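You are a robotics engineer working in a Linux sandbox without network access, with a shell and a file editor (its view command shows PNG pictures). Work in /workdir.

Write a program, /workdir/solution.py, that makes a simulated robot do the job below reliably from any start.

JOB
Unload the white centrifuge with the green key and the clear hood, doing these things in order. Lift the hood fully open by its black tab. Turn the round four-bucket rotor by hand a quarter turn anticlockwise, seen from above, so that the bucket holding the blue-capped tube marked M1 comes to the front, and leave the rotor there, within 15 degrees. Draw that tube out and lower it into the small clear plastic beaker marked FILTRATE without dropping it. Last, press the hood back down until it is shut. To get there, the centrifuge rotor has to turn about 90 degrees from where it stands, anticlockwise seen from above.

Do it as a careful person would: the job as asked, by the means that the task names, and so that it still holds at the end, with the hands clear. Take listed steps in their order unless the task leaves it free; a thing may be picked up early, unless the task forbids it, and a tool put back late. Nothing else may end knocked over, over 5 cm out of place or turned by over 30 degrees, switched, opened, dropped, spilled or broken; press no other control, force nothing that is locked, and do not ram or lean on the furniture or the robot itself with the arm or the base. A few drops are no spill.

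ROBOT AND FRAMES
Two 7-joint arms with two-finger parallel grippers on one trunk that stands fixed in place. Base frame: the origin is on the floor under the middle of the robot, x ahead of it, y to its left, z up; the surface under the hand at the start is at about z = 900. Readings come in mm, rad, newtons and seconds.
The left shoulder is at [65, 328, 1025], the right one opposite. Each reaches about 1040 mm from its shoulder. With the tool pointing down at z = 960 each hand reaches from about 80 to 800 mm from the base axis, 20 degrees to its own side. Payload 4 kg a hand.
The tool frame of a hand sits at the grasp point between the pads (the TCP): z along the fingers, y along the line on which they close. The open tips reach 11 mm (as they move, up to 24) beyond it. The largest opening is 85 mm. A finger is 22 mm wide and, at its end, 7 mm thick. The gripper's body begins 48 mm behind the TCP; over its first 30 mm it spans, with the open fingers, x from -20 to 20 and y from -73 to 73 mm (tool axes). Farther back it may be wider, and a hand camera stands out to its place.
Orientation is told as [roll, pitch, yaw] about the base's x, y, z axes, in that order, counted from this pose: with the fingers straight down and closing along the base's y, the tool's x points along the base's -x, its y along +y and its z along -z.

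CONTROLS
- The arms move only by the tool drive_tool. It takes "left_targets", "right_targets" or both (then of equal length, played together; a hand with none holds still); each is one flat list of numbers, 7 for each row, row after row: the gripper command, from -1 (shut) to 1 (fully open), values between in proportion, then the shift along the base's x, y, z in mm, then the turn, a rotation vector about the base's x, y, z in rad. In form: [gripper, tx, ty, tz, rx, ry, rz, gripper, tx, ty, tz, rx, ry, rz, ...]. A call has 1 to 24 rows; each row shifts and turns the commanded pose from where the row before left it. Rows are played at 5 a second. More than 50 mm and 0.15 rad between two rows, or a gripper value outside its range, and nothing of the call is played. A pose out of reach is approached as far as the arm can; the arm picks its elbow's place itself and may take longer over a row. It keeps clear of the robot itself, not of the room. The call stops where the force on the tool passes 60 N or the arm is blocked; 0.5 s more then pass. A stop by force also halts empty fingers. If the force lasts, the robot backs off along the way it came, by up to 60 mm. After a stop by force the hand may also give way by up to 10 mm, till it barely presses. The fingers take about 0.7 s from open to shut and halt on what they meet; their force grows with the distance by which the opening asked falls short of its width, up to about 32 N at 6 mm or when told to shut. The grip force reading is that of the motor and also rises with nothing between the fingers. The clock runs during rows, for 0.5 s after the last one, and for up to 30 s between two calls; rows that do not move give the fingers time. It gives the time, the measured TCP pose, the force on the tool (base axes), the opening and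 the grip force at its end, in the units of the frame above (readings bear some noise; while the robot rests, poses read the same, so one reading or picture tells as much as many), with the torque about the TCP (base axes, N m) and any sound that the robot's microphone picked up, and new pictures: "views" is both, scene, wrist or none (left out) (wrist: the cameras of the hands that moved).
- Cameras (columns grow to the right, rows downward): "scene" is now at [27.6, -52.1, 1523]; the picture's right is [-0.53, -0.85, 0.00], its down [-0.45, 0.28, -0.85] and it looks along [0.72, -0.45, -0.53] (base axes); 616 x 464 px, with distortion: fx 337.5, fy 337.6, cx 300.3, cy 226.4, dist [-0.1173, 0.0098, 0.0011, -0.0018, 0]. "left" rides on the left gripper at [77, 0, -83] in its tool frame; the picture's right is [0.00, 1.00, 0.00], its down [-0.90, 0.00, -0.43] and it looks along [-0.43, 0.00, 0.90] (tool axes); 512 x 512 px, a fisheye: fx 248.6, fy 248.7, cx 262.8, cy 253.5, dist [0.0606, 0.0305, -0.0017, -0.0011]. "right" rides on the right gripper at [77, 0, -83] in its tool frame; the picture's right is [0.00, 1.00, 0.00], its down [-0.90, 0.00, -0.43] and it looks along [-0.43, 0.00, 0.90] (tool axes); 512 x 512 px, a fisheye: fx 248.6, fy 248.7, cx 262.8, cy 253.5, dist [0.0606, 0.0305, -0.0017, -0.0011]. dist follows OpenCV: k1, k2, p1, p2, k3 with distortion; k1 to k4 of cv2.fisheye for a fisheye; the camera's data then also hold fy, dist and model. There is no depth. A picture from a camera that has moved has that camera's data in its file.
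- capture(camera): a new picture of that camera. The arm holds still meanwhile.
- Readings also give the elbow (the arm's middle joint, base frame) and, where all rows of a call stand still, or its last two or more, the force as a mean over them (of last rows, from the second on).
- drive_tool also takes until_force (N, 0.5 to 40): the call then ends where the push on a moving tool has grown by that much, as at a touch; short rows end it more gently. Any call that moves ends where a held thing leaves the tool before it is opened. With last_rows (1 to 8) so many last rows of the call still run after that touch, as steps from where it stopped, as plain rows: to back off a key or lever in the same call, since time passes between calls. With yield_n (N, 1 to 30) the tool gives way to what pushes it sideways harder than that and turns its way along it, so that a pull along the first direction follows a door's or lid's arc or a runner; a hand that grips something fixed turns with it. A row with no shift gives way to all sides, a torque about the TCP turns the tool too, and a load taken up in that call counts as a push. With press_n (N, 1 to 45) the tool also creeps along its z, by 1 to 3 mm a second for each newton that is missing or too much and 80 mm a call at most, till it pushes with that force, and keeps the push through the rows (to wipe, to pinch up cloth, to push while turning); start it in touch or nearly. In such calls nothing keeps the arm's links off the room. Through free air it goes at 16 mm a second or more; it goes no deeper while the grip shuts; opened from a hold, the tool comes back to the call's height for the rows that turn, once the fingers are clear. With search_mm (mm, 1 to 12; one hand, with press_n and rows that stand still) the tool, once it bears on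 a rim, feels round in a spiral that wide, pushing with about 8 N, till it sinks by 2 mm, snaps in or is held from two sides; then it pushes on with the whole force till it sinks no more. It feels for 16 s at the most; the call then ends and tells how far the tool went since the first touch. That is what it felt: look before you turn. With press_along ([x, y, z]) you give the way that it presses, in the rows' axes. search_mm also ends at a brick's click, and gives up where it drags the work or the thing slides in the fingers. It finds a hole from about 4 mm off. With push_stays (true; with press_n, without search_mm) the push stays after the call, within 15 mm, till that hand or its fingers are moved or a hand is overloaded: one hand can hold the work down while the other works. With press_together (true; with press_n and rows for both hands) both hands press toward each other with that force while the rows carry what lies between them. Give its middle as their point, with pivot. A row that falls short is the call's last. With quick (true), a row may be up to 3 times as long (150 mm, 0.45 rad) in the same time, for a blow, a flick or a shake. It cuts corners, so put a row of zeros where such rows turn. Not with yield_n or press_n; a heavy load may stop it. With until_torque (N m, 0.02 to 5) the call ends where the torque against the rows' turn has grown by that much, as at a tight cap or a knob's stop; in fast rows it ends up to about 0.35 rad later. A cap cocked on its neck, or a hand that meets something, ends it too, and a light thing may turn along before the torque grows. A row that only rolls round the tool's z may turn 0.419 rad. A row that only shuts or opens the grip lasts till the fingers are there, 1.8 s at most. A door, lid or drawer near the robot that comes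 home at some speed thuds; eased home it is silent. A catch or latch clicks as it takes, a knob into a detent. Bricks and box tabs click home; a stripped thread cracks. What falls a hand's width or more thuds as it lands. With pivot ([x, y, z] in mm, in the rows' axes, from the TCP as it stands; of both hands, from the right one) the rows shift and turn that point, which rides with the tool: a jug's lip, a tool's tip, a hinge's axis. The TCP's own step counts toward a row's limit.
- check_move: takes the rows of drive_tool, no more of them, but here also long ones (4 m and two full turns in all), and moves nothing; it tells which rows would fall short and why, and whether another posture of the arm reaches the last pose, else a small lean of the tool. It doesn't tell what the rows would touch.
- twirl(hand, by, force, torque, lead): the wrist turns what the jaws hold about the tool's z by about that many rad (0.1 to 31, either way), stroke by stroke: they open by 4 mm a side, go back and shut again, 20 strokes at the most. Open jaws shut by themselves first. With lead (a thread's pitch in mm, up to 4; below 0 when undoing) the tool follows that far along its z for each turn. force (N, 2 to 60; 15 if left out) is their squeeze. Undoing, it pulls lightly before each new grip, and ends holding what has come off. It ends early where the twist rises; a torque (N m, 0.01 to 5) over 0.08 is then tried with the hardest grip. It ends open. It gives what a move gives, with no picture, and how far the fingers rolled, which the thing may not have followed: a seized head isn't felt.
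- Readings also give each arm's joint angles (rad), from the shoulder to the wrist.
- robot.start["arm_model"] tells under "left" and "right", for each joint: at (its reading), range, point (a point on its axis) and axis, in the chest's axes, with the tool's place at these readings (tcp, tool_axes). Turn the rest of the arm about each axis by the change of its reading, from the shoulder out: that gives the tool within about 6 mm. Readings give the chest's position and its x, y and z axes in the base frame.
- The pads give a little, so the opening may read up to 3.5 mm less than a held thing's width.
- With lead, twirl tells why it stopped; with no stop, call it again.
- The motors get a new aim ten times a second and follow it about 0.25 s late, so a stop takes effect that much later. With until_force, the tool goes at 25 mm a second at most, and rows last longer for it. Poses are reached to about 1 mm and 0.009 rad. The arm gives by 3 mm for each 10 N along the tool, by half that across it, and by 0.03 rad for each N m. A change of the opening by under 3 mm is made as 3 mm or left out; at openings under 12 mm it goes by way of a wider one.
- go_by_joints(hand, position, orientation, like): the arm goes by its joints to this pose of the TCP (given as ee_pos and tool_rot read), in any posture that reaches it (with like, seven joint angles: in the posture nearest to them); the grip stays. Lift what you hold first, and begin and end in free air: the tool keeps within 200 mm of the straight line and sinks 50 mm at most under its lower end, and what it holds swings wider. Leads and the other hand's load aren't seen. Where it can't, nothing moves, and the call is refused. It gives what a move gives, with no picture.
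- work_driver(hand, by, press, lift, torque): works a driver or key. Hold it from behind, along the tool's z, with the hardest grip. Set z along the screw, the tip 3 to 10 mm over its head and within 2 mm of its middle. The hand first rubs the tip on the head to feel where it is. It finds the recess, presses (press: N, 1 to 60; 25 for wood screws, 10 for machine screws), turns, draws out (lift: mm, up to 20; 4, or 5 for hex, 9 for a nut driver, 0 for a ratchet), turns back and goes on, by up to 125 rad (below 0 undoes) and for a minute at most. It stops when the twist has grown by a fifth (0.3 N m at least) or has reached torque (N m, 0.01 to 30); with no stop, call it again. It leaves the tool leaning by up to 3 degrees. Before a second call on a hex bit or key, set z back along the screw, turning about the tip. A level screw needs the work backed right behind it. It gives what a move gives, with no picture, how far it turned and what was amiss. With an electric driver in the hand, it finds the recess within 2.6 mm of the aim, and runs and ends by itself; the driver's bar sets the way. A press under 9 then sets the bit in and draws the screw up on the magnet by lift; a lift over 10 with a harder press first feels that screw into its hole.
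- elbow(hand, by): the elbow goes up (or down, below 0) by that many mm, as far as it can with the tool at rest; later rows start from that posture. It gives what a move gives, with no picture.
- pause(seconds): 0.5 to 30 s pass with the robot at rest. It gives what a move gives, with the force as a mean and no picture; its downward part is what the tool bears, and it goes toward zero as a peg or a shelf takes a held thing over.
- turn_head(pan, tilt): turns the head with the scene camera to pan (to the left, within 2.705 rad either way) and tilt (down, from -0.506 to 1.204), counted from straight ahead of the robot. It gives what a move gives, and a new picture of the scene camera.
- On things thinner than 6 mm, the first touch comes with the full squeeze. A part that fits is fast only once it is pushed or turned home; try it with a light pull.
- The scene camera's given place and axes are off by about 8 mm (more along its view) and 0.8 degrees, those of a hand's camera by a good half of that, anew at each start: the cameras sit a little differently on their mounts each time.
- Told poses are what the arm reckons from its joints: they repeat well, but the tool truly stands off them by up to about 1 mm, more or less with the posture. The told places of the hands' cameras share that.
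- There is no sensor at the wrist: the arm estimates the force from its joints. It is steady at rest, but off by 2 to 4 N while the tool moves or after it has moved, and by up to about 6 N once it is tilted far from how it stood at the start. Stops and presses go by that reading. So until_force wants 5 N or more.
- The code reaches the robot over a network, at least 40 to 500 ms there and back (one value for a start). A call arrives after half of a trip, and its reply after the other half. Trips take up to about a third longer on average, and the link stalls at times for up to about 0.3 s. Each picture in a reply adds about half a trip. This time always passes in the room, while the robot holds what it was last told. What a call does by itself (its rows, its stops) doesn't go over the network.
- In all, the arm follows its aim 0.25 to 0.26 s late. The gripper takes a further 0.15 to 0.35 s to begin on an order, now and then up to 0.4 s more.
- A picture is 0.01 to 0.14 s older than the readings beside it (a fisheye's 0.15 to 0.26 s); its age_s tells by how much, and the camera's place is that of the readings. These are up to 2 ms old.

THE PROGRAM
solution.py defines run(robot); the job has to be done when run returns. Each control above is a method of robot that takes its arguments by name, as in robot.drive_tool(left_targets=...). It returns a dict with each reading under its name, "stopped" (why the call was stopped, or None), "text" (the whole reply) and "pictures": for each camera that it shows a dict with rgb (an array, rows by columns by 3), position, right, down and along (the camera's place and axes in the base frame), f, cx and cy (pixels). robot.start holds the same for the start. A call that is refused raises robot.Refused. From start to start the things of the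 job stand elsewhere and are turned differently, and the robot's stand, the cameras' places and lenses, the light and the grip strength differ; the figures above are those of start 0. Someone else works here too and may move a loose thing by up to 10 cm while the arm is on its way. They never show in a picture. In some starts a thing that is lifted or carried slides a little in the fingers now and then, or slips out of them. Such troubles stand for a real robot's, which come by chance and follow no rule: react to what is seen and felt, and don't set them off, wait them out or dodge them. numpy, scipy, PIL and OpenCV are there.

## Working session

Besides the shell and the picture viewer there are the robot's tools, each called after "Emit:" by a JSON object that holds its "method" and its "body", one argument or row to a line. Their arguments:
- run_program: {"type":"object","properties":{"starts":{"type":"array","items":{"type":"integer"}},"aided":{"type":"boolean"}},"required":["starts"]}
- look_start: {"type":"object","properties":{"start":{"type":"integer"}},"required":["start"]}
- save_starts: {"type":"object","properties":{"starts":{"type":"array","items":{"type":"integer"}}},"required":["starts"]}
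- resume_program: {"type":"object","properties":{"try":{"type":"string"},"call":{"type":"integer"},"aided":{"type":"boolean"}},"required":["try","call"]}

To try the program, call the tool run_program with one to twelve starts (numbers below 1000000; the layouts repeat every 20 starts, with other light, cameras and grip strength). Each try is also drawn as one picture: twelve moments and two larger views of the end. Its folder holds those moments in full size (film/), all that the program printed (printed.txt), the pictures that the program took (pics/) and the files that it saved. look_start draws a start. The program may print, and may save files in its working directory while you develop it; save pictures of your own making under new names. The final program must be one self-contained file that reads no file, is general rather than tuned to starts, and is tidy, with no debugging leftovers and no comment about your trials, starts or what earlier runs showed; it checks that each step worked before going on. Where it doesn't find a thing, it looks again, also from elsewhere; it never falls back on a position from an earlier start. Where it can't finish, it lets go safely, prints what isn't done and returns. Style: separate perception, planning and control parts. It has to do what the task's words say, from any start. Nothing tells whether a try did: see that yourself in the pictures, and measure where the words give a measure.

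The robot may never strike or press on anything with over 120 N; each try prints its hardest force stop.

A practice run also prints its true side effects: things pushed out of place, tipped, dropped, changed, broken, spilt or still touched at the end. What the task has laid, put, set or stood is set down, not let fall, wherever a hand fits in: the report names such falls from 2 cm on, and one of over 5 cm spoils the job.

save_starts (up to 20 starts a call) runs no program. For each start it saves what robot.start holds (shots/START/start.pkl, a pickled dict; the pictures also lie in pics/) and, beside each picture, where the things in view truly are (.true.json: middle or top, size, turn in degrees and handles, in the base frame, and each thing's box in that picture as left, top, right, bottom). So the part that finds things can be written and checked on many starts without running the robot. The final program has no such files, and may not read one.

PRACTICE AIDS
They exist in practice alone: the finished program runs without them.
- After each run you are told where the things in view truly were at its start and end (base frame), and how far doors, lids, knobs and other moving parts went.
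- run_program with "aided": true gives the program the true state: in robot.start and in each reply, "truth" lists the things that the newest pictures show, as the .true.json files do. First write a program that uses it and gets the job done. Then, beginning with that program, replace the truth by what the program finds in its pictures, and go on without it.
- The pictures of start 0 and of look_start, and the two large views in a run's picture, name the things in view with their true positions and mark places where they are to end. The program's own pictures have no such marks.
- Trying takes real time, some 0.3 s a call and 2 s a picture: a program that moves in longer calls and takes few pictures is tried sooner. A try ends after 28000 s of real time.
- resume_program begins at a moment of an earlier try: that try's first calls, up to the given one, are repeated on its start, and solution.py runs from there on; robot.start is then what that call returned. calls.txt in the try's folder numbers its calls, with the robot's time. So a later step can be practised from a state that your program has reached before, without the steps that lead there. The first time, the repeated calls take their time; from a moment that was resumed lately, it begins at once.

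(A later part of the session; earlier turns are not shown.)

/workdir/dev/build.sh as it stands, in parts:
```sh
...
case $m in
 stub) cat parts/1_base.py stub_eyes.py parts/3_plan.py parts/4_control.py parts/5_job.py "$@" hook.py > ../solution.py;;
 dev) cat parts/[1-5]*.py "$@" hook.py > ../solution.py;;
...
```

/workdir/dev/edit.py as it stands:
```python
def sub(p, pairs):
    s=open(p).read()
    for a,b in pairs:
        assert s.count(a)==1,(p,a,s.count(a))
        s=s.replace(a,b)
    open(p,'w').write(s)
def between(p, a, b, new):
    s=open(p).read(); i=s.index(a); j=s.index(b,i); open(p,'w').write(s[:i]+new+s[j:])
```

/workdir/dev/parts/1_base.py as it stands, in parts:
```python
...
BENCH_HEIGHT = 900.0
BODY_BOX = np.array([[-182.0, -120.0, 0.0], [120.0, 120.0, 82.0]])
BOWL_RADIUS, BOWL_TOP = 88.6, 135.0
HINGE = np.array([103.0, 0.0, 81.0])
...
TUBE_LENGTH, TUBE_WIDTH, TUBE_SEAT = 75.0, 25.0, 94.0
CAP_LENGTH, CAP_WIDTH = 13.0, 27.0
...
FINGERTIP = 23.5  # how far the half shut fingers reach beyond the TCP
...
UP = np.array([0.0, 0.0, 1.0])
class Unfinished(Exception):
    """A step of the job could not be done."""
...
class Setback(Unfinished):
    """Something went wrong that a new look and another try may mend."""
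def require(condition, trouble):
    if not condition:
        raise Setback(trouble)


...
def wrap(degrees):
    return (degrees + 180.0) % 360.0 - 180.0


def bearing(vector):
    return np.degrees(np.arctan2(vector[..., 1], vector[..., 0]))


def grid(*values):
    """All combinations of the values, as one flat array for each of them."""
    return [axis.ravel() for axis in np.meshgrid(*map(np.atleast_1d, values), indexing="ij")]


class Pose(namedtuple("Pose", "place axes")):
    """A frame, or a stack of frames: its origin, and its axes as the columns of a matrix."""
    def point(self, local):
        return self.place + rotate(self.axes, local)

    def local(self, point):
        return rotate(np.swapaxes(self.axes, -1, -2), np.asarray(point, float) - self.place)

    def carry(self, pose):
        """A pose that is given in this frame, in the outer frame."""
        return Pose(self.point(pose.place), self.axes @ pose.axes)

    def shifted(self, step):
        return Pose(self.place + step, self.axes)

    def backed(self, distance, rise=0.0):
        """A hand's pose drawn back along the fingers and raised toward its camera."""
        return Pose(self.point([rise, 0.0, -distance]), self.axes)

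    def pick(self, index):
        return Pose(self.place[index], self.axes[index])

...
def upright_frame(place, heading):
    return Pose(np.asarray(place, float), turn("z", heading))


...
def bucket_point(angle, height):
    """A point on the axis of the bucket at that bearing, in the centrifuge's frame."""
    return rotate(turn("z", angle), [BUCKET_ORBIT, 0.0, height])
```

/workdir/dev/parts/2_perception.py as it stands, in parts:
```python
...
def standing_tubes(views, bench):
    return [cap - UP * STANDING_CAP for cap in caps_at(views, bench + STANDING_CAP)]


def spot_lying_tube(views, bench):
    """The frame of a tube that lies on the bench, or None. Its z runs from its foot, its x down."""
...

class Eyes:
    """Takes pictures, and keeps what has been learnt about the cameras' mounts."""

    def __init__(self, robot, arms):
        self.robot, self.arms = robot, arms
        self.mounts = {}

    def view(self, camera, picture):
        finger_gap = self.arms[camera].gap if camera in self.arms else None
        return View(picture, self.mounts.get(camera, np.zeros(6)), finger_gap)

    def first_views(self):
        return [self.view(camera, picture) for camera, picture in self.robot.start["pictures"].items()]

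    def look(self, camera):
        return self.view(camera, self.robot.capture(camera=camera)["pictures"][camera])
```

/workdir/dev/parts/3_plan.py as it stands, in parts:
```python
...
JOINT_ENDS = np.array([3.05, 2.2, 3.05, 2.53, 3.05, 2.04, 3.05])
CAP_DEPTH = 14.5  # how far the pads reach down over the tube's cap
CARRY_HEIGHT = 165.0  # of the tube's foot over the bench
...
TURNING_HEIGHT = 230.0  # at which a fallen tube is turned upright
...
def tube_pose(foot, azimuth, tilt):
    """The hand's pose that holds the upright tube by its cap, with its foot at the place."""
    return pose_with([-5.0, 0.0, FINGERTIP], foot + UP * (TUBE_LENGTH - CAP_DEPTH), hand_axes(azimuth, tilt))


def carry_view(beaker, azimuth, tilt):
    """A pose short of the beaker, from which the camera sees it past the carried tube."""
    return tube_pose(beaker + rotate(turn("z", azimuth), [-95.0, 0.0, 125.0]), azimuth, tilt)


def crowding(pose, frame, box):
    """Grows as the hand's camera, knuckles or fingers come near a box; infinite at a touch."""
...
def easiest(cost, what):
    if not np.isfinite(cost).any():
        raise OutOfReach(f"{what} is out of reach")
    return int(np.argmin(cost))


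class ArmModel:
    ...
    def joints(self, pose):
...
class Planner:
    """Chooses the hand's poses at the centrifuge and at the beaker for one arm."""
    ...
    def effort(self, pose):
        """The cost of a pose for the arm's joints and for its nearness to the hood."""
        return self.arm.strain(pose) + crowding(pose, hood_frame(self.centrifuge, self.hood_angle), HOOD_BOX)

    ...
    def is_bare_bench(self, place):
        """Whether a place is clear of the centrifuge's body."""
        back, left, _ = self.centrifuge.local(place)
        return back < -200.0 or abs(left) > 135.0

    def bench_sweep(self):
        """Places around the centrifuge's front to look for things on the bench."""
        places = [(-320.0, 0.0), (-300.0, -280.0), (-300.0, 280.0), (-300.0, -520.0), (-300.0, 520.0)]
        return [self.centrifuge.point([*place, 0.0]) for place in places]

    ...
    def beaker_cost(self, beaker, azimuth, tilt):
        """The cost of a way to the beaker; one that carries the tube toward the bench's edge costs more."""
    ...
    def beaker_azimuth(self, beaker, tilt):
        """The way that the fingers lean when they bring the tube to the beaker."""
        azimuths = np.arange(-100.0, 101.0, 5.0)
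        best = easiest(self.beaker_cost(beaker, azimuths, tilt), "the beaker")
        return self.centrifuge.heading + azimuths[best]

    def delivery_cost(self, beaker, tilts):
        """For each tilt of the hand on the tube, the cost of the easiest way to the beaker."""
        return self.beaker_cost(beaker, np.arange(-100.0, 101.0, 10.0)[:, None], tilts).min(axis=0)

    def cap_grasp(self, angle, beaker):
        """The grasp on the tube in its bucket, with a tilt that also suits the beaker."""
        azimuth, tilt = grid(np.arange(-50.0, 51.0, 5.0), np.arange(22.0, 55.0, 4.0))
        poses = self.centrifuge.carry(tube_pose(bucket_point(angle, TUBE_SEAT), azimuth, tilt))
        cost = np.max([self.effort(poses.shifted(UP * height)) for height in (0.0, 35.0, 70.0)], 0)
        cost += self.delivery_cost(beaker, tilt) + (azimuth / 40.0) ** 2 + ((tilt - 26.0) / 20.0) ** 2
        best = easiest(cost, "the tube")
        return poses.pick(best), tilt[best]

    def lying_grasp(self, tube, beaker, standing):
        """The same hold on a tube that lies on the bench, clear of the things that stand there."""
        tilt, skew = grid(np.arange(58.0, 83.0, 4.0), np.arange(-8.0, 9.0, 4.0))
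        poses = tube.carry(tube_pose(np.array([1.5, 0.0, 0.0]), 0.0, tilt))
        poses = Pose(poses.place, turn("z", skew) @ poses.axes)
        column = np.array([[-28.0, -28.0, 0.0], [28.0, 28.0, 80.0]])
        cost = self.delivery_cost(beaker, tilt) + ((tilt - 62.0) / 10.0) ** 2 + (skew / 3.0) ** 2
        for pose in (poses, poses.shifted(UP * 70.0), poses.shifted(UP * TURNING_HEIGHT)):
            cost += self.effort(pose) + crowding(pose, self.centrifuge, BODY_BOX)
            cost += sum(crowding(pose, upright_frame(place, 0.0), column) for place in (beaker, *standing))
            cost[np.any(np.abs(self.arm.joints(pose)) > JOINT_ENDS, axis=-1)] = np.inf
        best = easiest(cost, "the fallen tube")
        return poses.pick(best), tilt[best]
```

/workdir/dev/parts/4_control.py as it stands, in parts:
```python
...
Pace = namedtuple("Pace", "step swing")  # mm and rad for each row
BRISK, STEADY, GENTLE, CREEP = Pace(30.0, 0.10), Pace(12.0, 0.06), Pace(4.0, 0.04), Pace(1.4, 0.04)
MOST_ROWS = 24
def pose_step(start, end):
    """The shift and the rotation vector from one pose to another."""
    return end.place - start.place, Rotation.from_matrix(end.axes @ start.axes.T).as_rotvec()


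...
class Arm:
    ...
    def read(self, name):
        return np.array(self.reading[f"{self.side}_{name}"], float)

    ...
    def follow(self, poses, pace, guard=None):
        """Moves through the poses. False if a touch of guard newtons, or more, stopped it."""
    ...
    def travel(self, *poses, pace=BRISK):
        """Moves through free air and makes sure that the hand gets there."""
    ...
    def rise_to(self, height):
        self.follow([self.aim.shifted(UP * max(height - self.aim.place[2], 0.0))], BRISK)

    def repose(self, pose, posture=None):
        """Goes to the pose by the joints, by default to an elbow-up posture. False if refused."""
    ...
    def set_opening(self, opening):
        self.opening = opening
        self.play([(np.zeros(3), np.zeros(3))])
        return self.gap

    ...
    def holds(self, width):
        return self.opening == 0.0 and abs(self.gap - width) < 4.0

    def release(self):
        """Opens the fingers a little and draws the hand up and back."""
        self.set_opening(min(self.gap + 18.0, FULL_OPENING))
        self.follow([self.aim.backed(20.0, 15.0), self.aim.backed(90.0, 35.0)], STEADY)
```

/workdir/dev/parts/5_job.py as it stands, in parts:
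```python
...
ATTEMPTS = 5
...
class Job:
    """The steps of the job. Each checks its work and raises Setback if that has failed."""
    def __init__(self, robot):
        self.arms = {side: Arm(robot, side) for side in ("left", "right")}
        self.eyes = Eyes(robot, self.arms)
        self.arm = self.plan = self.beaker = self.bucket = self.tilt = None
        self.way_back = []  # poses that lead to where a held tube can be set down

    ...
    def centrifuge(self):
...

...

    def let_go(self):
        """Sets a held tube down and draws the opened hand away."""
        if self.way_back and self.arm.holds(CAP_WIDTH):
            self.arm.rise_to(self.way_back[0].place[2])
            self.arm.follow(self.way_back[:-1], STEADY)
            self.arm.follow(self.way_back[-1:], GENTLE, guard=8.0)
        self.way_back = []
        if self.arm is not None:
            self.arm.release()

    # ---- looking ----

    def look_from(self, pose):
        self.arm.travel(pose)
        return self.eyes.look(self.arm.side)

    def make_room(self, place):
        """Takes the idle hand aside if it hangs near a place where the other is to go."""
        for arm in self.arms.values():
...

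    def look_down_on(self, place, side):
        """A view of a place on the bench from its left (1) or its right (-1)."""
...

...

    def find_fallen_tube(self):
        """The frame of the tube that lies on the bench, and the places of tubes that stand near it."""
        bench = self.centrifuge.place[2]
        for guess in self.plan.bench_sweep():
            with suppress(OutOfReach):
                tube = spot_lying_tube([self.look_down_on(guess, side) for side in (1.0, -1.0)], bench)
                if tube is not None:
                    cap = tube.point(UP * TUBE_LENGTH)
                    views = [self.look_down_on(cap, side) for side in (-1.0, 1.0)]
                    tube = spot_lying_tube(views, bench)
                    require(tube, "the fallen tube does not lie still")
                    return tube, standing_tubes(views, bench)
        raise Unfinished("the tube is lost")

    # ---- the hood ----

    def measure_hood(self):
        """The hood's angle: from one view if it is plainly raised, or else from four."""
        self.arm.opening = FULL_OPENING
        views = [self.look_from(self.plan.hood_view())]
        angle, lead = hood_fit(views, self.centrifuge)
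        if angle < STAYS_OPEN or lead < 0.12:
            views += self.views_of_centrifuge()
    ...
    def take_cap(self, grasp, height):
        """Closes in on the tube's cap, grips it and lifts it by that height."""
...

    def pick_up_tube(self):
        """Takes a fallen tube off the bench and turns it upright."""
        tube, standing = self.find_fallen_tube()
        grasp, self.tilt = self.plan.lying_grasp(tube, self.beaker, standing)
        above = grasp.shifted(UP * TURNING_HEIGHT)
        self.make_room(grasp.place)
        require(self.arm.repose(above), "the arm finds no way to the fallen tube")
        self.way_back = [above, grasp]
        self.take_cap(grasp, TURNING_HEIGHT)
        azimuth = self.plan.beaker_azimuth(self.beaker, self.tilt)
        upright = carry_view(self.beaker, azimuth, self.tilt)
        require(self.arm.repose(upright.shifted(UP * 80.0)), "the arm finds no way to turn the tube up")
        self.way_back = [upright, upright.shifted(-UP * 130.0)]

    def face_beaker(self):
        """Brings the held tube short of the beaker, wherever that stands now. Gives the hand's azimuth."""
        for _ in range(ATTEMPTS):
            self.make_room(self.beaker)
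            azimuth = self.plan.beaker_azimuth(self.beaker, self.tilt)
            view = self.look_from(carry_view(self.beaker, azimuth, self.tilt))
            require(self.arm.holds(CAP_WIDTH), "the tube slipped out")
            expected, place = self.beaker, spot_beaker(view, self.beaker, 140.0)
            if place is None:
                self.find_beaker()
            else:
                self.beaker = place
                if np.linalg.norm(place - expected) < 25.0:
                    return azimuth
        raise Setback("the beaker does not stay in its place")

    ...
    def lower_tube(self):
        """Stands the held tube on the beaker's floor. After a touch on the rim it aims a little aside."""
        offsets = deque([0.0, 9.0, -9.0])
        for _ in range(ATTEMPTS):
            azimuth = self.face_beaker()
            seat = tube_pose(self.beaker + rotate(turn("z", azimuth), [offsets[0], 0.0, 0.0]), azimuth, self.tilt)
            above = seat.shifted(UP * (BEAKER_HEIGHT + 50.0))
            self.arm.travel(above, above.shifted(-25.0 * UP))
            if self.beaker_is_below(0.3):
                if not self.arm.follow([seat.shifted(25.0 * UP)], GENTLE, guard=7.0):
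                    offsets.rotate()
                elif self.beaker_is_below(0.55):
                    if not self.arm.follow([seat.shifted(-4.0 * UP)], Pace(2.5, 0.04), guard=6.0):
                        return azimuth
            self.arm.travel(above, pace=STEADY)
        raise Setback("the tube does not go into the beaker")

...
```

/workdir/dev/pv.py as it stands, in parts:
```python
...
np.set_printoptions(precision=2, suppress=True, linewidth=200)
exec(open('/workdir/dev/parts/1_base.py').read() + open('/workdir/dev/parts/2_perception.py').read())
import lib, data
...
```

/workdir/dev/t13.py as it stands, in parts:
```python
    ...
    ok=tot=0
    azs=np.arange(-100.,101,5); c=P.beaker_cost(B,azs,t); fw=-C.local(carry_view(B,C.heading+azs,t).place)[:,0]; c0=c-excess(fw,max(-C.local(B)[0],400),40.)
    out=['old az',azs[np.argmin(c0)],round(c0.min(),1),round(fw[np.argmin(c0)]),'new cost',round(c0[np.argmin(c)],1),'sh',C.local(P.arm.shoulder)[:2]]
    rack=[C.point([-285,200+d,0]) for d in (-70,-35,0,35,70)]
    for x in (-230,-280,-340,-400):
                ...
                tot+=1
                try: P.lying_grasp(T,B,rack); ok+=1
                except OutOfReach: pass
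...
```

View /workdir/tmp/m.png

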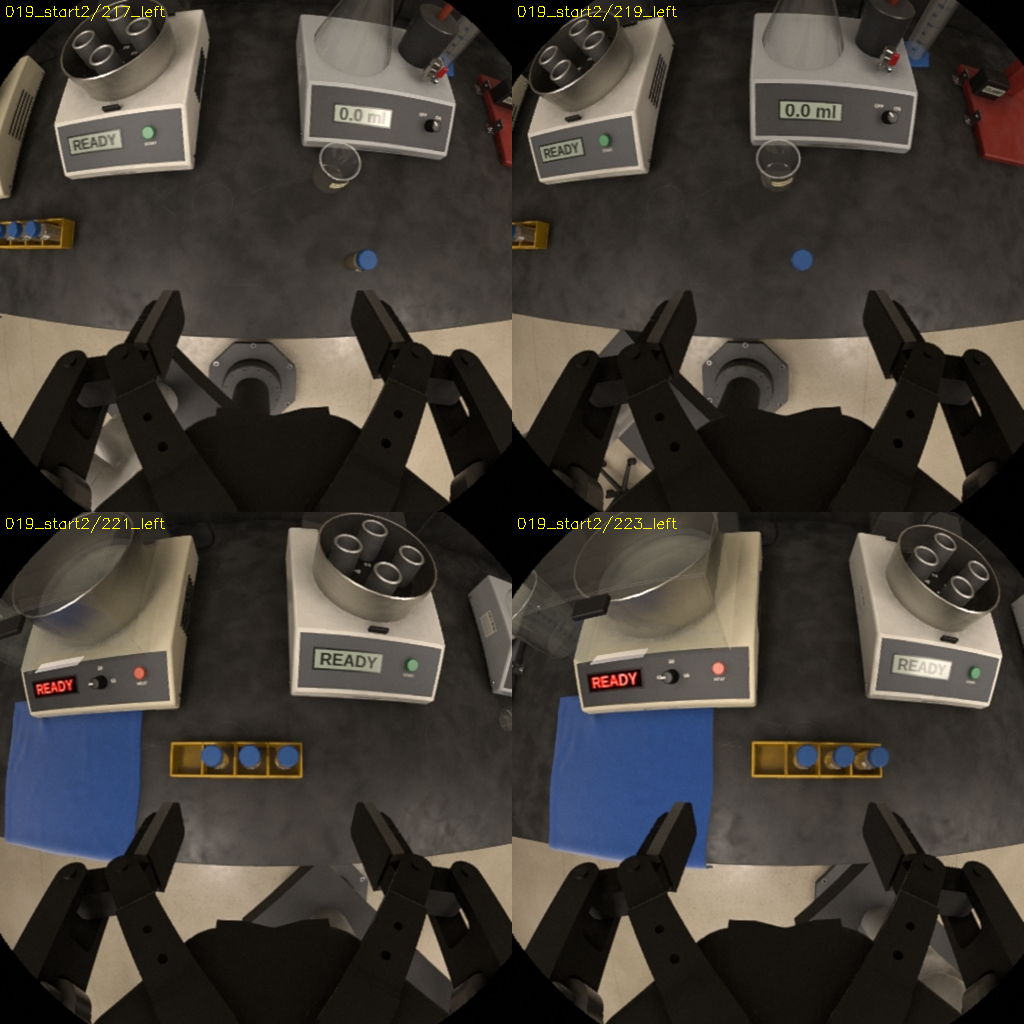

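```bash
cd /workdir/dev; python3 - <<'E'
from edit import *
sub('parts/1_base.py',[('BODY_BOX = np.array([[-182.0, -120.0, 0.0], [120.0, 120.0, 82.0]])\n','BODY_FRONT, BODY_SIDE, BODY_HEIGHT = -182.0, 120.0, 82.0\n')])
sub('parts/2_perception.py',[('''class Eyes:''','''def spot_loose_tube(views, lost_at):
    """The frame of a tube that stands where it was lost, or that lies on the bench; or None."""
    for foot in standing_tubes(views, lost_at[2]):
        if np.linalg.norm(foot - lost_at) < 50.0:
            return upright_frame(foot, 0.0)
    return spot_lying_tube(views, lost_at[2])


class Eyes:''')])
p='parts/3_plan.py'
between(p,'    def delivery_cost','    def cap_grasp','')
s=open(p).read(); s=s[:s.index('    def cap_grasp')]+'''    def cap_grasp(self, angle, beaker):
        """The grasp on the tube in its bucket, with a tilt that also suits the beaker."""
        azimuth, tilt = grid(np.arange(-50.0, 51.0, 5.0), CARRY_TILTS)
        poses = self.centrifuge.carry(tube_pose(bucket_point(angle, TUBE_SEAT), azimuth, tilt))
        cost = np.max([self.effort(poses.shifted(UP * height)) for height in (0.0, 35.0, 70.0)], 0)
        cost += self.beaker_cost(beaker, AZIMUTHS[::2, None], tilt).min(axis=0)
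        best = easiest(cost + (azimuth / 40.0) ** 2 + ((tilt - 26.0) / 20.0) ** 2, "the tube")
        return poses.pick(best), tilt[best]

    def bench_grasp(self, tube, azimuths, tilts, standing):
        """The easiest of these holds on a tube on the bench, clear of the things that stand there."""
        azimuth, tilt = grid(azimuths, tilts)
        poses = tube.carry(tube_pose(np.zeros(3), azimuth, tilt))
        obstacles = [(upright_frame(place, 0.0), STANDING_BOX) for place in standing
                     if np.linalg.norm(place - tube.place) > 10.0] + [(self.centrifuge, APPARATUS_ROW)]
        cost = ((tilt - tilt.min()) / 20.0) ** 2 + (2.0 * (azimuth - azimuth.mean()) / np.ptp(azimuth)) ** 2
        for pose in (poses, poses.backed(80.0), poses.shifted(UP * TURNING_HEIGHT)):
            cost += self.effort(pose) + sum(crowding(pose, *obstacle) for obstacle in obstacles)
            cost[np.any(np.abs(self.arm.joints(pose)) > JOINT_ENDS, axis=-1)] = np.inf
        best = easiest(cost, "the fallen tube")
        return poses.pick(best), tilt[best]

    def lying_grasp(self, tube, standing):
        return self.bench_grasp(tube.shifted(-2.5 * UP), [-6.0, 0.0, 6.0], np.arange(62.0, 83.0, 4.0), standing)

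    def standing_grasp(self, foot, tilts, standing):
        return self.bench_grasp(upright_frame(foot, self.centrifuge.heading), AZIMUTHS, tilts, standing)

'''
open(p,'w').write(s)
sub(p,[('''        azimuths = np.arange(-100.0, 101.0, 5.0)
        best = easiest(self.beaker_cost(beaker, azimuths, tilt), "the beaker")
        return self.centrifuge.heading + azimuths[best]
''','''        return self.centrifuge.heading + AZIMUTHS[easiest(self.beaker_cost(beaker, AZIMUTHS, tilt), "the beaker")]
'''),
('''CAP_DEPTH = 14.5''','''STANDING_BOX = np.array([[-28.0, -28.0, 0.0], [28.0, 28.0, 80.0]])  # round a beaker or a racked tube
APPARATUS_ROW = np.array([[BODY_FRONT, -900.0, 0.0], [300.0, 900.0, BODY_HEIGHT]])
AZIMUTHS, CARRY_TILTS = np.arange(-100.0, 101.0, 5.0), np.arange(22.0, 55.0, 4.0)
CAP_DEPTH = 14.5'''),
('return back < -200.0 or abs(left) > 135.0','return back < BODY_FRONT - 15.0 or abs(left) > BODY_SIDE + 15.0')])
p='parts/5_job.py'
between(p,'    def find_fallen_tube','    # ---- the hood','''    def find_fallen_tube(self):
        """The frame of the lost tube on the bench, and the places of the things that stand near it."""
        require(self.lost_at is not None, "the tube is not to be seen in the rotor")
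        for guess in (self.lost_at, *self.plan.bench_sweep()):
            with suppress(OutOfReach):
                tube = spot_loose_tube([self.look_down_on(guess, side) for side in (1.0, -1.0)], self.lost_at)
                if tube is not None:
                    views = [self.look_down_on(tube.point(UP * TUBE_LENGTH), side) for side in (-1.0, 1.0)]
                    tube = spot_loose_tube(views, self.lost_at)
                if tube is not None:
                    return tube, [self.beaker, *standing_tubes(views, self.lost_at[2])]
        raise Unfinished("the tube is lost")

''')
between(p,'    def pick_up_tube','    def face_beaker','''    def go_above(self, pose):
        """Goes by the joints to a pose high above this one, which is then the way back."""
        above = pose.shifted(UP * TURNING_HEIGHT)
        self.make_room(pose.place)
        require(self.arm.repose(above), "the arm finds no way to the fallen tube")
        self.way_back = [above, pose.shifted(UP * 20.0), pose]

    def stand_tube_up(self, tube, standing):
        grasp, tilt = self.plan.lying_grasp(tube, standing)
        place = tube.point([CAP_WIDTH / 2.0, 0.0, TUBE_LENGTH / 2.0])
        upright, _ = self.plan.standing_grasp(place, tilt, standing)
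        self.go_above(grasp)
        self.take_cap(grasp, TURNING_HEIGHT)
        self.go_above(upright.shifted(-6.0 * UP))
        self.let_go()

    def pick_up_tube(self):
        """Takes the lost tube off the bench; a lying one is stood up first."""
        for _ in range(ATTEMPTS):
            tube, standing = self.find_fallen_tube()
            if tube.axes[2, 2] > 0.5:
                grasp, self.tilt = self.plan.standing_grasp(tube.place, CARRY_TILTS, standing)
                self.go_above(grasp)
                self.take_cap(grasp, CARRY_HEIGHT)
                return
            self.stand_tube_up(tube, standing)
        raise Unfinished("the fallen tube does not stand")

''')
between(p,'    def let_go','    # ---- looking','''    def let_go(self):
        """Sets a held tube down and draws the opened hand away."""
        if self.way_back and self.arm.holds(CAP_WIDTH):
            self.arm.rise_to(self.way_back[0].place[2])
            self.arm.follow(self.way_back[:-1], STEADY)
            self.arm.follow(self.way_back[-1:], CAREFUL, guard=6.0)
        if self.way_back:
            self.lost_at = np.append(self.arm.pose.point([0.0, 0.0, FINGERTIP])[:2], self.centrifuge.place[2])
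            self.way_back = []
        if self.arm is not None:
            self.arm.release()

''')
sub(p,[('self.bucket = self.tilt = None','self.bucket = self.tilt = self.lost_at = None'),('Pace(2.5, 0.04)','CAREFUL')])
sub('parts/4_control.py',[('BRISK, STEADY, GENTLE, CREEP = Pace(30.0, 0.10), Pace(12.0, 0.06), Pace(4.0, 0.04), Pace(1.4, 0.04)','BRISK, STEADY = Pace(30.0, 0.10), Pace(12.0, 0.06)\nGENTLE, CAREFUL, CREEP = Pace(4.0, 0.04), Pace(2.5, 0.04), Pace(1.4, 0.04)')])
sub('t13.py',[('P.lying_grasp(T,B,rack); ok+=1','g_,t_=P.lying_grasp(T,[B]+rack); f_=T.point([13.5,0,37.5]); P.standing_grasp(f_,t_,[B]+rack); P.standing_grasp(f_,CARRY_TILTS,[B]+rack); ok+=1'),('P.beaker_cost(B,azs,t)','P.beaker_cost(B,AZIMUTHS,t)'),('(-70,-35,0,35,70)','(-69,-23,23)')])
E
cat > x_slip.py <<'E'

import random as _random
_face = Job.face_beaker
def _dropping(self):
    if not getattr(self, 'dropped', False):
        self.dropped = True
        share = _random.SystemRandom().uniform(0.0, 0.8)
        self.make_room(self.beaker)
        goal = carry_view(self.beaker, self.plan.beaker_azimuth(self.beaker, self.tilt), self.tilt)
        shift, swing = pose_step(self.arm.aim, goal)
        self.arm.travel(Pose(self.arm.aim.place + share * shift, Rotation.from_rotvec(share * swing + np.random.default_rng().normal(0, 0.1, 3)).as_matrix() @ self.arm.aim.axes))
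        print('test: opening the fingers at', self.centrifuge.local(self.arm.aim.place).round())
        self.arm.set_opening(CAP_WIDTH + 4.0); self.arm.set_opening(0.0)
        raise Setback('test')
    return _face(self)
Job.face_beaker = _dropping
_lying = Planner.bench_grasp
def _ly(self, tube, az, tilts, standing):
    print('test: tube C', self.centrifuge.local(tube.point(UP * 37.5)).round(), 'dir', round(float(wrap(bearing(tube.axes[:, 2]) - self.centrifuge.heading))), end=' ')
    r = _lying(self, tube, az, tilts, standing); print('tilt', r[1], 'joints', self.arm.joints(r[0]).round(1)); return r
Planner.bench_grasp = _ly
E
./build.sh final; python3 t13.py | sed 's/np.float64//g' | sed 's/.*lying/lying/' | tr '\n' ';'; ./build.sh dev x_slip.py
```

```text
1395 ../solution.py
lying 92 168 sweep 4;lying 107 192 sweep 4;lying 102 168 sweep 5;lying 100 192 sweep 5;lying 115 192 sweep 4;lying 82 156 sweep 4;lying 95 156 sweep 4;lying 112 192 sweep 5;lying 69 168 sweep 5;lying 83 168 sweep 4;lying 108 168 sweep 4;lying 84 144 sweep 4;lying 88 180 sweep 5;lying 94 168 sweep 4;lying 59 180 sweep 4;lying 80 156 sweep 4;lying 89 168 sweep 4;lying 67 168 sweep 4;lying 107 192 sweep 5;lying 56 168 sweep 4;1469 ../solution.py
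```

Emit:
{"method": "run_program", "body": {
  "starts": [1,6,2,16,12],
  "aided": true
}}

```text
start 1: the program ran to its end; ended at 197 s after 107 calls; force stops 0; side effects: spin tube was dropped, not set down; picture: runs/020_start1/film.png
truly, at the start (base frame, mm): centrifuge lid middle [737.0, 568.0, 1047.0], turned to -0.0 degrees (shut 0.0, open 88.0); centrifuge rotor middle [739.0, 569.0, 996.0], turned to -0.0 degrees (shut 0.0, open 360.0); centrifuge tube middle [705.0, 603.0, 1031.0], turned 135.0 degrees; plastic beaker middle [711.0, 89.0, 935.0], turned -133.0 degrees; centrifuge tube middle [445.0, 460.0, 941.0], turned -51.0 degrees; centrifuge tube middle [412.0, 493.0, 941.0], turned -41.0 degrees; centrifuge tube middle [380.0, 525.0, 941.0], turned -43.0 degrees; tube rack middle [396.0, 509.0, 915.0], turned -45.0 degrees; centrifuge start key middle [680.0, 425.0, 963.0], slid to -0.0 (shut 0.0, open 3.0); water bath start key middle [384.0, 695.0, 959.0], slid to -0.0 (shut 0.0, open 3.0); water bath temp dial middle [327.0, 737.0, 961.0], turned to 0.0 degrees (shut 0.0, open 180.0)
truly, at the end (base frame, mm): centrifuge lid middle [842.0, 670.0, 1099.0], turned to 77.2 degrees (shut 0.0, open 88.0); centrifuge rotor middle [739.0, 568.0, 996.0], turned to 90.4 degrees (shut 0.0, open 360.0); centrifuge tube middle [683.0, 184.0, 913.0], turned -111.0 degrees; plastic beaker middle [711.0, 89.0, 935.0], turned -133.0 degrees; centrifuge start key middle [679.0, 425.0, 963.0], slid to -0.0 (shut 0.0, open 3.0)
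truly, parts that move: centrifuge lid turns from 0 (shut) to 88 (open) degrees: -0 at the start, -0 to 87.1 on the way, 77.2 at the end; centrifuge rotor turns from 0 (shut) to 360 (open) degrees: -0 at the start, -0.2 to 90.4 on the way, 90.4 at the end; centrifuge start key slides from 0 (shut) to 3 (open) mm: -0 at the start, -0 to -0 on the way, -0 at the end; water bath start key slides from 0 (shut) to 3 (open) mm: -0 at the start, -0 to -0 on the way, -0 at the end; water bath temp dial turns from 0 (shut) to 180 (open) degrees: 0 at the start, 0 to 0 on the way, 0 at the end; mud bench third unit top drawer slides from 0 (shut) to 400 (open) mm: 0 at the start, 0 to 0 on the way, 0 at the end; filter vent valve turns from 0 (shut) to 90 (open) degrees: 90 at the start, 90 to 90 on the way, 90 at the end; water bath hood turns from 0 (shut) to 88 (open) degrees: -0 at the start, -0 to -0 on the way, -0 at the end
test: opening the fingers at [-340. -171.  220.]
Setback: test.
test: tube C [-309. -236.   11.] dir -64 Stopped: the fallen tube is out of reach. Not done: move the tube to the beaker, check the rotor, shut the hood.

start 6: the program ran to its end; ended at 234 s after 127 calls; force stops 0; side effects: spin tube was dropped, not set down; picture: runs/020_start6/film.png
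truly, at the start (base frame, mm): centrifuge lid middle [709.0, -525.0, 1047.0], turned to -0.0 degrees (shut 0.0, open 88.0); centrifuge rotor middle [711.0, -527.0, 996.0], turned to -0.0 degrees (shut 0.0, open 360.0); centrifuge tube middle [745.0, -493.0, 1031.0], turned 45.0 degrees; plastic beaker middle [288.0, -477.0, 935.0], turned -103.0 degrees; centrifuge start key middle [567.0, -468.0, 963.0], slid to -0.0 (shut 0.0, open 3.0); centrifuge tube middle [602.0, -233.0, 941.0], turned -141.0 degrees; centrifuge tube middle [634.0, -200.0, 941.0], turned -131.0 degrees; tube rack middle [651.0, -184.0, 915.0], turned -135.0 degrees; mud bench third unit top drawer middle [398.0, -468.0, 768.0], slid to 0.0 (shut 0.0, open 400.0); centrifuge tube middle [667.0, -168.0, 941.0], turned -133.0 degrees; centrifuge middle [686.0, -502.0, 968.0], turned -135.0 degrees
truly, at the end (base frame, mm): centrifuge lid middle [813.0, -629.0, 1099.0], turned to 77.3 degrees (shut 0.0, open 88.0); centrifuge rotor middle [710.0, -527.0, 996.0], turned to 88.5 degrees (shut 0.0, open 360.0); centrifuge tube middle [582.0, -353.0, 913.0], turned 136.0 degrees; plastic beaker middle [288.0, -477.0, 935.0], turned -103.0 degrees; centrifuge tube middle [602.0, -233.0, 941.0], turned -141.0 degrees; centrifuge tube middle [634.0, -200.0, 941.0], turned -131.0 degrees; centrifuge tube middle [667.0, -168.0, 941.0], turned -133.0 degrees; tube rack middle [651.0, -184.0, 915.0], turned -135.0 degrees; centrifuge start key middle [567.0, -468.0, 963.0], slid to -0.0 (shut 0.0, open 3.0); water bath start key middle [836.0, -171.0, 959.0], slid to -0.0 (shut 0.0, open 3.0); water bath temp dial middle [878.0, -115.0, 961.0], turned to 0.0 degrees (shut 0.0, open 180.0); centrifuge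 middle [686.0, -502.0, 968.0], turned -135.0 degrees
truly, parts that move: centrifuge lid turns from 0 (shut) to 88 (open) degrees: -0 at the start, -0 to 86.7 on the way, 77.3 at the end; centrifuge rotor turns from 0 (shut) to 360 (open) degrees: -0 at the start, -1 to 88.5 on the way, 88.5 at the end; centrifuge start key slides from 0 (shut) to 3 (open) mm: -0 at the start, -0 to -0 on the way, -0 at the end; mud bench third unit top drawer slides from 0 (shut) to 400 (open) mm: 0 at the start, 0 to 0 on the way, 0 at the end; water bath start key slides from 0 (shut) to 3 (open) mm: -0 at the start, -0 to -0 on the way, -0 at the end; water bath temp dial turns from 0 (shut) to 180 (open) degrees: 0 at the start, 0 to 0 on the way, 0 at the end; water bath hood turns from 0 (shut) to 88 (open) degrees: -0 at the start, -0 to -0 on the way, -0 at the end; filter vent valve turns from 0 (shut) to 90 (open) degrees: 90 at the start, 90 to 90 on the way, 90 at the end
test: opening the fingers at [-231.  -61.  237.]
Setback: test.
test: tube C [-214.   31.   11.] dir 94 Stopped: the fallen tube is out of reach. Not done: move the tube to the beaker, check the rotor, shut the hood.

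start 2: the program ran to its end; ended at 401 s after 184 calls; force stops 0; side effects: none; picture: runs/020_start2/film.png
truly, at the start (base frame, mm): centrifuge lid middle [525.0, 780.0, 1047.0], turned to -0.0 degrees (shut 0.0, open 88.0); centrifuge rotor middle [527.0, 781.0, 996.0], turned to -0.0 degrees (shut 0.0, open 360.0); centrifuge tube middle [493.0, 815.0, 1031.0], turned 135.0 degrees; plastic beaker middle [566.0, 387.0, 935.0], turned -35.0 degrees; centrifuge tube middle [200.0, 705.0, 941.0], turned -41.0 degrees; centrifuge tube middle [233.0, 672.0, 941.0], turned -51.0 degrees; centrifuge tube middle [168.0, 738.0, 941.0], turned -43.0 degrees; tube rack middle [184.0, 721.0, 915.0], turned -45.0 degrees; water bath start key middle [171.0, 907.0, 959.0], slid to -0.0 (shut 0.0, open 3.0); water bath temp dial middle [115.0, 949.0, 961.0], turned to 0.0 degrees (shut 0.0, open 180.0); centrifuge start key middle [468.0, 637.0, 963.0], slid to -0.0 (shut 0.0, open 3.0); centrifuge middle [502.0, 757.0, 968.0], turned -45.0 degrees; microfibre cloth middle [-68.0, 920.0, 901.0], its own corners [[-288.0, 941.0, 866.0], [-59.0, 713.0, 862.0], [155.0, 915.0, 903.0], [-67.0, 1142.0, 905.0]], 96% lying open; water bath hood middle [199.0, 1076.0, 1061.0], turned to -0.0 degrees (shut 0.0, open 88.0)
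truly, at the end (base frame, mm): centrifuge lid middle [525.0, 780.0, 1047.0], turned to -0.0 degrees (shut 0.0, open 88.0); centrifuge rotor middle [527.0, 781.0, 996.0], turned to 90.2 degrees (shut 0.0, open 360.0); centrifuge tube middle [566.0, 388.0, 941.0], turned 162.0 degrees; plastic beaker middle [566.0, 387.0, 935.0], turned -35.0 degrees; centrifuge start key middle [468.0, 637.0, 963.0], slid to -0.0 (shut 0.0, open 3.0); centrifuge tube middle [233.0, 672.0, 941.0], turned -51.0 degrees; centrifuge tube middle [200.0, 705.0, 941.0], turned -41.0 degrees; centrifuge middle [502.0, 757.0, 968.0], turned -45.0 degrees; centrifuge tube middle [168.0, 738.0, 941.0], turned -43.0 degrees; tube rack middle [184.0, 721.0, 915.0], turned -45.0 degrees; water bath start key middle [171.0, 907.0, 959.0], slid to -0.0 (shut 0.0, open 3.0); mud bench third unit top drawer middle [468.0, 468.0, 768.0], slid to 0.0 (shut 0.0, open 400.0)
truly, parts that move: centrifuge lid turns from 0 (shut) to 88 (open) degrees: -0 at the start, -0 to 86.5 on the way, -0 at the end; centrifuge rotor turns from 0 (shut) to 360 (open) degrees: -0 at the start, -0 to 90.2 on the way, 90.2 at the end; water bath start key slides from 0 (shut) to 3 (open) mm: -0 at the start, -0 to -0 on the way, -0 at the end; water bath temp dial turns from 0 (shut) to 180 (open) degrees: 0 at the start, 0 to 0 on the way, 0 at the end; centrifuge start key slides from 0 (shut) to 3 (open) mm: -0 at the start, -0 to -0 on the way, -0 at the end; water bath hood turns from 0 (shut) to 88 (open) degrees: -0 at the start, -0 to -0 on the way, -0 at the end; mud bench third unit top drawer slides from 0 (shut) to 400 (open) mm: 0 at the start, 0 to 0 on the way, 0 at the end; filter vent valve turns from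 0 (shut) to 90 (open) degrees: 90 at the start, 90 to 90 on the way, 90 at the end
test: opening the fingers at [-183.  -45.  243.]
Setback: test.
test: tube C [-258.  -43.   11.] dir -175 tilt 62.0 joints [-0.3  0.1  0.   2.4  0.8  0.4  1.9]
test: tube C [-258.  -43.   38.] dir -45 tilt 62.0 joints [ 0.1  0.5  0.   2.1  1.1  1.3 -2.6]
test: tube C [-257.  -47.   38.] dir -45 tilt 22.0 joints [-0.6  0.   0.   2.1  0.1  0.6 -0.3]
Done.

start 16: the program ran to its end; ended at 375 s after 184 calls; force stops 0; side effects: none; picture: runs/020_start16/film.png
truly, at the start (base frame, mm): centrifuge lid middle [709.0, -525.0, 1047.0], turned to -0.0 degrees (shut 0.0, open 88.0); centrifuge rotor middle [711.0, -527.0, 996.0], turned to -0.0 degrees (shut 0.0, open 360.0); centrifuge tube middle [745.0, -493.0, 1031.0], turned 45.0 degrees; plastic beaker middle [332.0, -386.0, 935.0], turned 152.0 degrees; centrifuge start key middle [567.0, -468.0, 963.0], slid to -0.0 (shut 0.0, open 3.0); centrifuge tube middle [602.0, -233.0, 941.0], turned -141.0 degrees; centrifuge tube middle [634.0, -200.0, 941.0], turned -131.0 degrees; tube rack middle [651.0, -184.0, 915.0], turned -135.0 degrees; mud bench third unit top drawer middle [398.0, -468.0, 768.0], slid to 0.0 (shut 0.0, open 400.0); centrifuge tube middle [667.0, -168.0, 941.0], turned -133.0 degrees; centrifuge middle [686.0, -502.0, 968.0], turned -135.0 degrees
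truly, at the end (base frame, mm): centrifuge lid middle [709.0, -525.0, 1047.0], turned to -0.0 degrees (shut 0.0, open 88.0); centrifuge rotor middle [711.0, -527.0, 996.0], turned to 88.8 degrees (shut 0.0, open 360.0); centrifuge tube middle [330.0, -385.0, 941.0], turned 70.0 degrees; plastic beaker middle [332.0, -386.0, 935.0], turned 153.0 degrees; centrifuge start key middle [567.0, -468.0, 963.0], slid to -0.0 (shut 0.0, open 3.0); centrifuge tube middle [602.0, -233.0, 941.0], turned -141.0 degrees; centrifuge tube middle [634.0, -200.0, 941.0], turned -131.0 degrees; centrifuge middle [686.0, -502.0, 968.0], turned -135.0 degrees; centrifuge tube middle [667.0, -168.0, 941.0], turned -133.0 degrees; tube rack middle [651.0, -184.0, 915.0], turned -135.0 degrees; water bath start key middle [836.0, -171.0, 959.0], slid to -0.0 (shut 0.0, open 3.0); mud bench third unit top drawer middle [398.0, -468.0, 768.0], slid to 0.0 (shut 0.0, open 400.0)
truly, parts that move: centrifuge lid turns from 0 (shut) to 88 (open) degrees: -0 at the start, -0 to 86.5 on the way, -0 at the end; centrifuge rotor turns from 0 (shut) to 360 (open) degrees: -0 at the start, -1.2 to 89 on the way, 88.8 at the end; centrifuge start key slides from 0 (shut) to 3 (open) mm: -0 at the start, -0 to -0 on the way, -0 at the end; mud bench third unit top drawer slides from 0 (shut) to 400 (open) mm: 0 at the start, 0 to 0 on the way, 0 at the end; water bath start key slides from 0 (shut) to 3 (open) mm: -0 at the start, -0 to -0 on the way, -0 at the end; water bath temp dial turns from 0 (shut) to 180 (open) degrees: 0 at the start, 0 to 0 on the way, 0 at the end; water bath hood turns from 0 (shut) to 88 (open) degrees: -0 at the start, -0 to -0 on the way, -0 at the end; filter vent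 valve turns from 0 (shut) to 90 (open) degrees: 90 at the start, 90 to 90 on the way, 90 at the end
test: opening the fingers at [-189.  -41.  243.]
Setback: test.
test: tube C [-327.  -35.   11.] dir 179 tilt 62.0 joints [0.5 0.2 0.  2.2 0.7 0.7 1.3]
test: tube C [-327.  -35.   37.] dir 45 tilt 62.0 joints [ 0.8  0.5  0.   2.1  1.1  1.3 -2.6]
test: tube C [-328.  -35.   38.] dir 45 tilt 22.0 joints [ 0.3  0.1  0.   2.   0.4  0.9 -1.3]
Done.

start 12: the program ran to its end; ended at 314 s after 136 calls; force stops 4, the hardest at 61 N; side effects: spin tube was dropped, not set down; picture: runs/020_start12/film.png
truly, at the start (base frame, mm): centrifuge lid middle [873.0, 130.0, 1047.0], turned to -0.0 degrees (shut 0.0, open 88.0); centrifuge rotor middle [875.0, 130.0, 996.0], turned to -0.0 degrees (shut 0.0, open 360.0); centrifuge tube middle [875.0, 178.0, 1031.0], turned 90.0 degrees; plastic beaker middle [486.0, -170.0, 935.0], turned -85.0 degrees; centrifuge tube middle [590.0, 353.0, 941.0], turned -88.0 degrees; centrifuge tube middle [590.0, 307.0, 941.0], turned -86.0 degrees; centrifuge tube middle [590.0, 261.0, 941.0], turned -96.0 degrees; tube rack middle [590.0, 330.0, 915.0], turned -90.0 degrees; water bath start key middle [712.0, 470.0, 959.0], slid to -0.0 (shut 0.0, open 3.0); water bath temp dial middle [702.0, 540.0, 961.0], turned to 0.0 degrees (shut 0.0, open 180.0); filter pump switch middle [761.0, -370.0, 965.0], turned to 0.0 degrees (shut 0.0, open 90.0); microfibre cloth middle [552.0, 649.0, 901.0], its own corners [[411.0, 819.0, 866.0], [412.0, 496.0, 862.0], [706.0, 487.0, 903.0], [710.0, 805.0, 905.0]], 96% lying open
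truly, at the end (base frame, mm): centrifuge lid middle [1020.0, 129.0, 1099.0], turned to 77.8 degrees (shut 0.0, open 88.0); centrifuge rotor middle [874.0, 130.0, 996.0], turned to 89.2 degrees (shut 0.0, open 360.0); centrifuge tube middle [513.0, 221.0, 913.0], turned 153.0 degrees; plastic beaker middle [486.0, -170.0, 935.0], turned -85.0 degrees; centrifuge tube middle [590.0, 307.0, 941.0], turned -86.0 degrees; centrifuge tube middle [590.0, 353.0, 941.0], turned -88.0 degrees; centrifuge tube middle [590.0, 261.0, 941.0], turned -96.0 degrees; tube rack middle [590.0, 330.0, 915.0], turned -90.0 degrees; water bath start key middle [712.0, 470.0, 959.0], slid to -0.0 (shut 0.0, open 3.0); water bath temp dial middle [702.0, 540.0, 961.0], turned to 0.0 degrees (shut 0.0, open 180.0)
truly, parts that move: centrifuge lid turns from 0 (shut) to 88 (open) degrees: -0 at the start, -0 to 86.4 on the way, 77.8 at the end; centrifuge rotor turns from 0 (shut) to 360 (open) degrees: -0 at the start, -0 to 89.6 on the way, 89.2 at the end; water bath start key slides from 0 (shut) to 3 (open) mm: -0 at the start, -0 to -0 on the way, -0 at the end; water bath temp dial turns from 0 (shut) to 180 (open) degrees: 0 at the start, 0 to 0 on the way, 0 at the end; filter pump switch turns from 0 (shut) to 90 (open) degrees: 0 at the start, 0 to 0 on the way, 0 at the end; centrifuge start key slides from 0 (shut) to 3 (open) mm: -0 at the start, -0 to -0 on the way, -0 at the end; mud bench third unit top drawer slides from 0 (shut) to 400 (open) mm: 0 at the start, 0 to 0 on the way, 0 at the end; filter vent valve turns from 0 (shut) to 90 (open) degrees: 90 at the start, 90 to 90 on the way, 90 at the end
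Setback: the hood is not at its stop.
test: opening the fingers at [-226.  -50.  236.]
Setback: test.
test: tube C [-364.   89.   11.] dir 62 Stopped: the fallen tube is out of reach. Not done: move the tube to the beaker, check the rotor, shut the hood.
```

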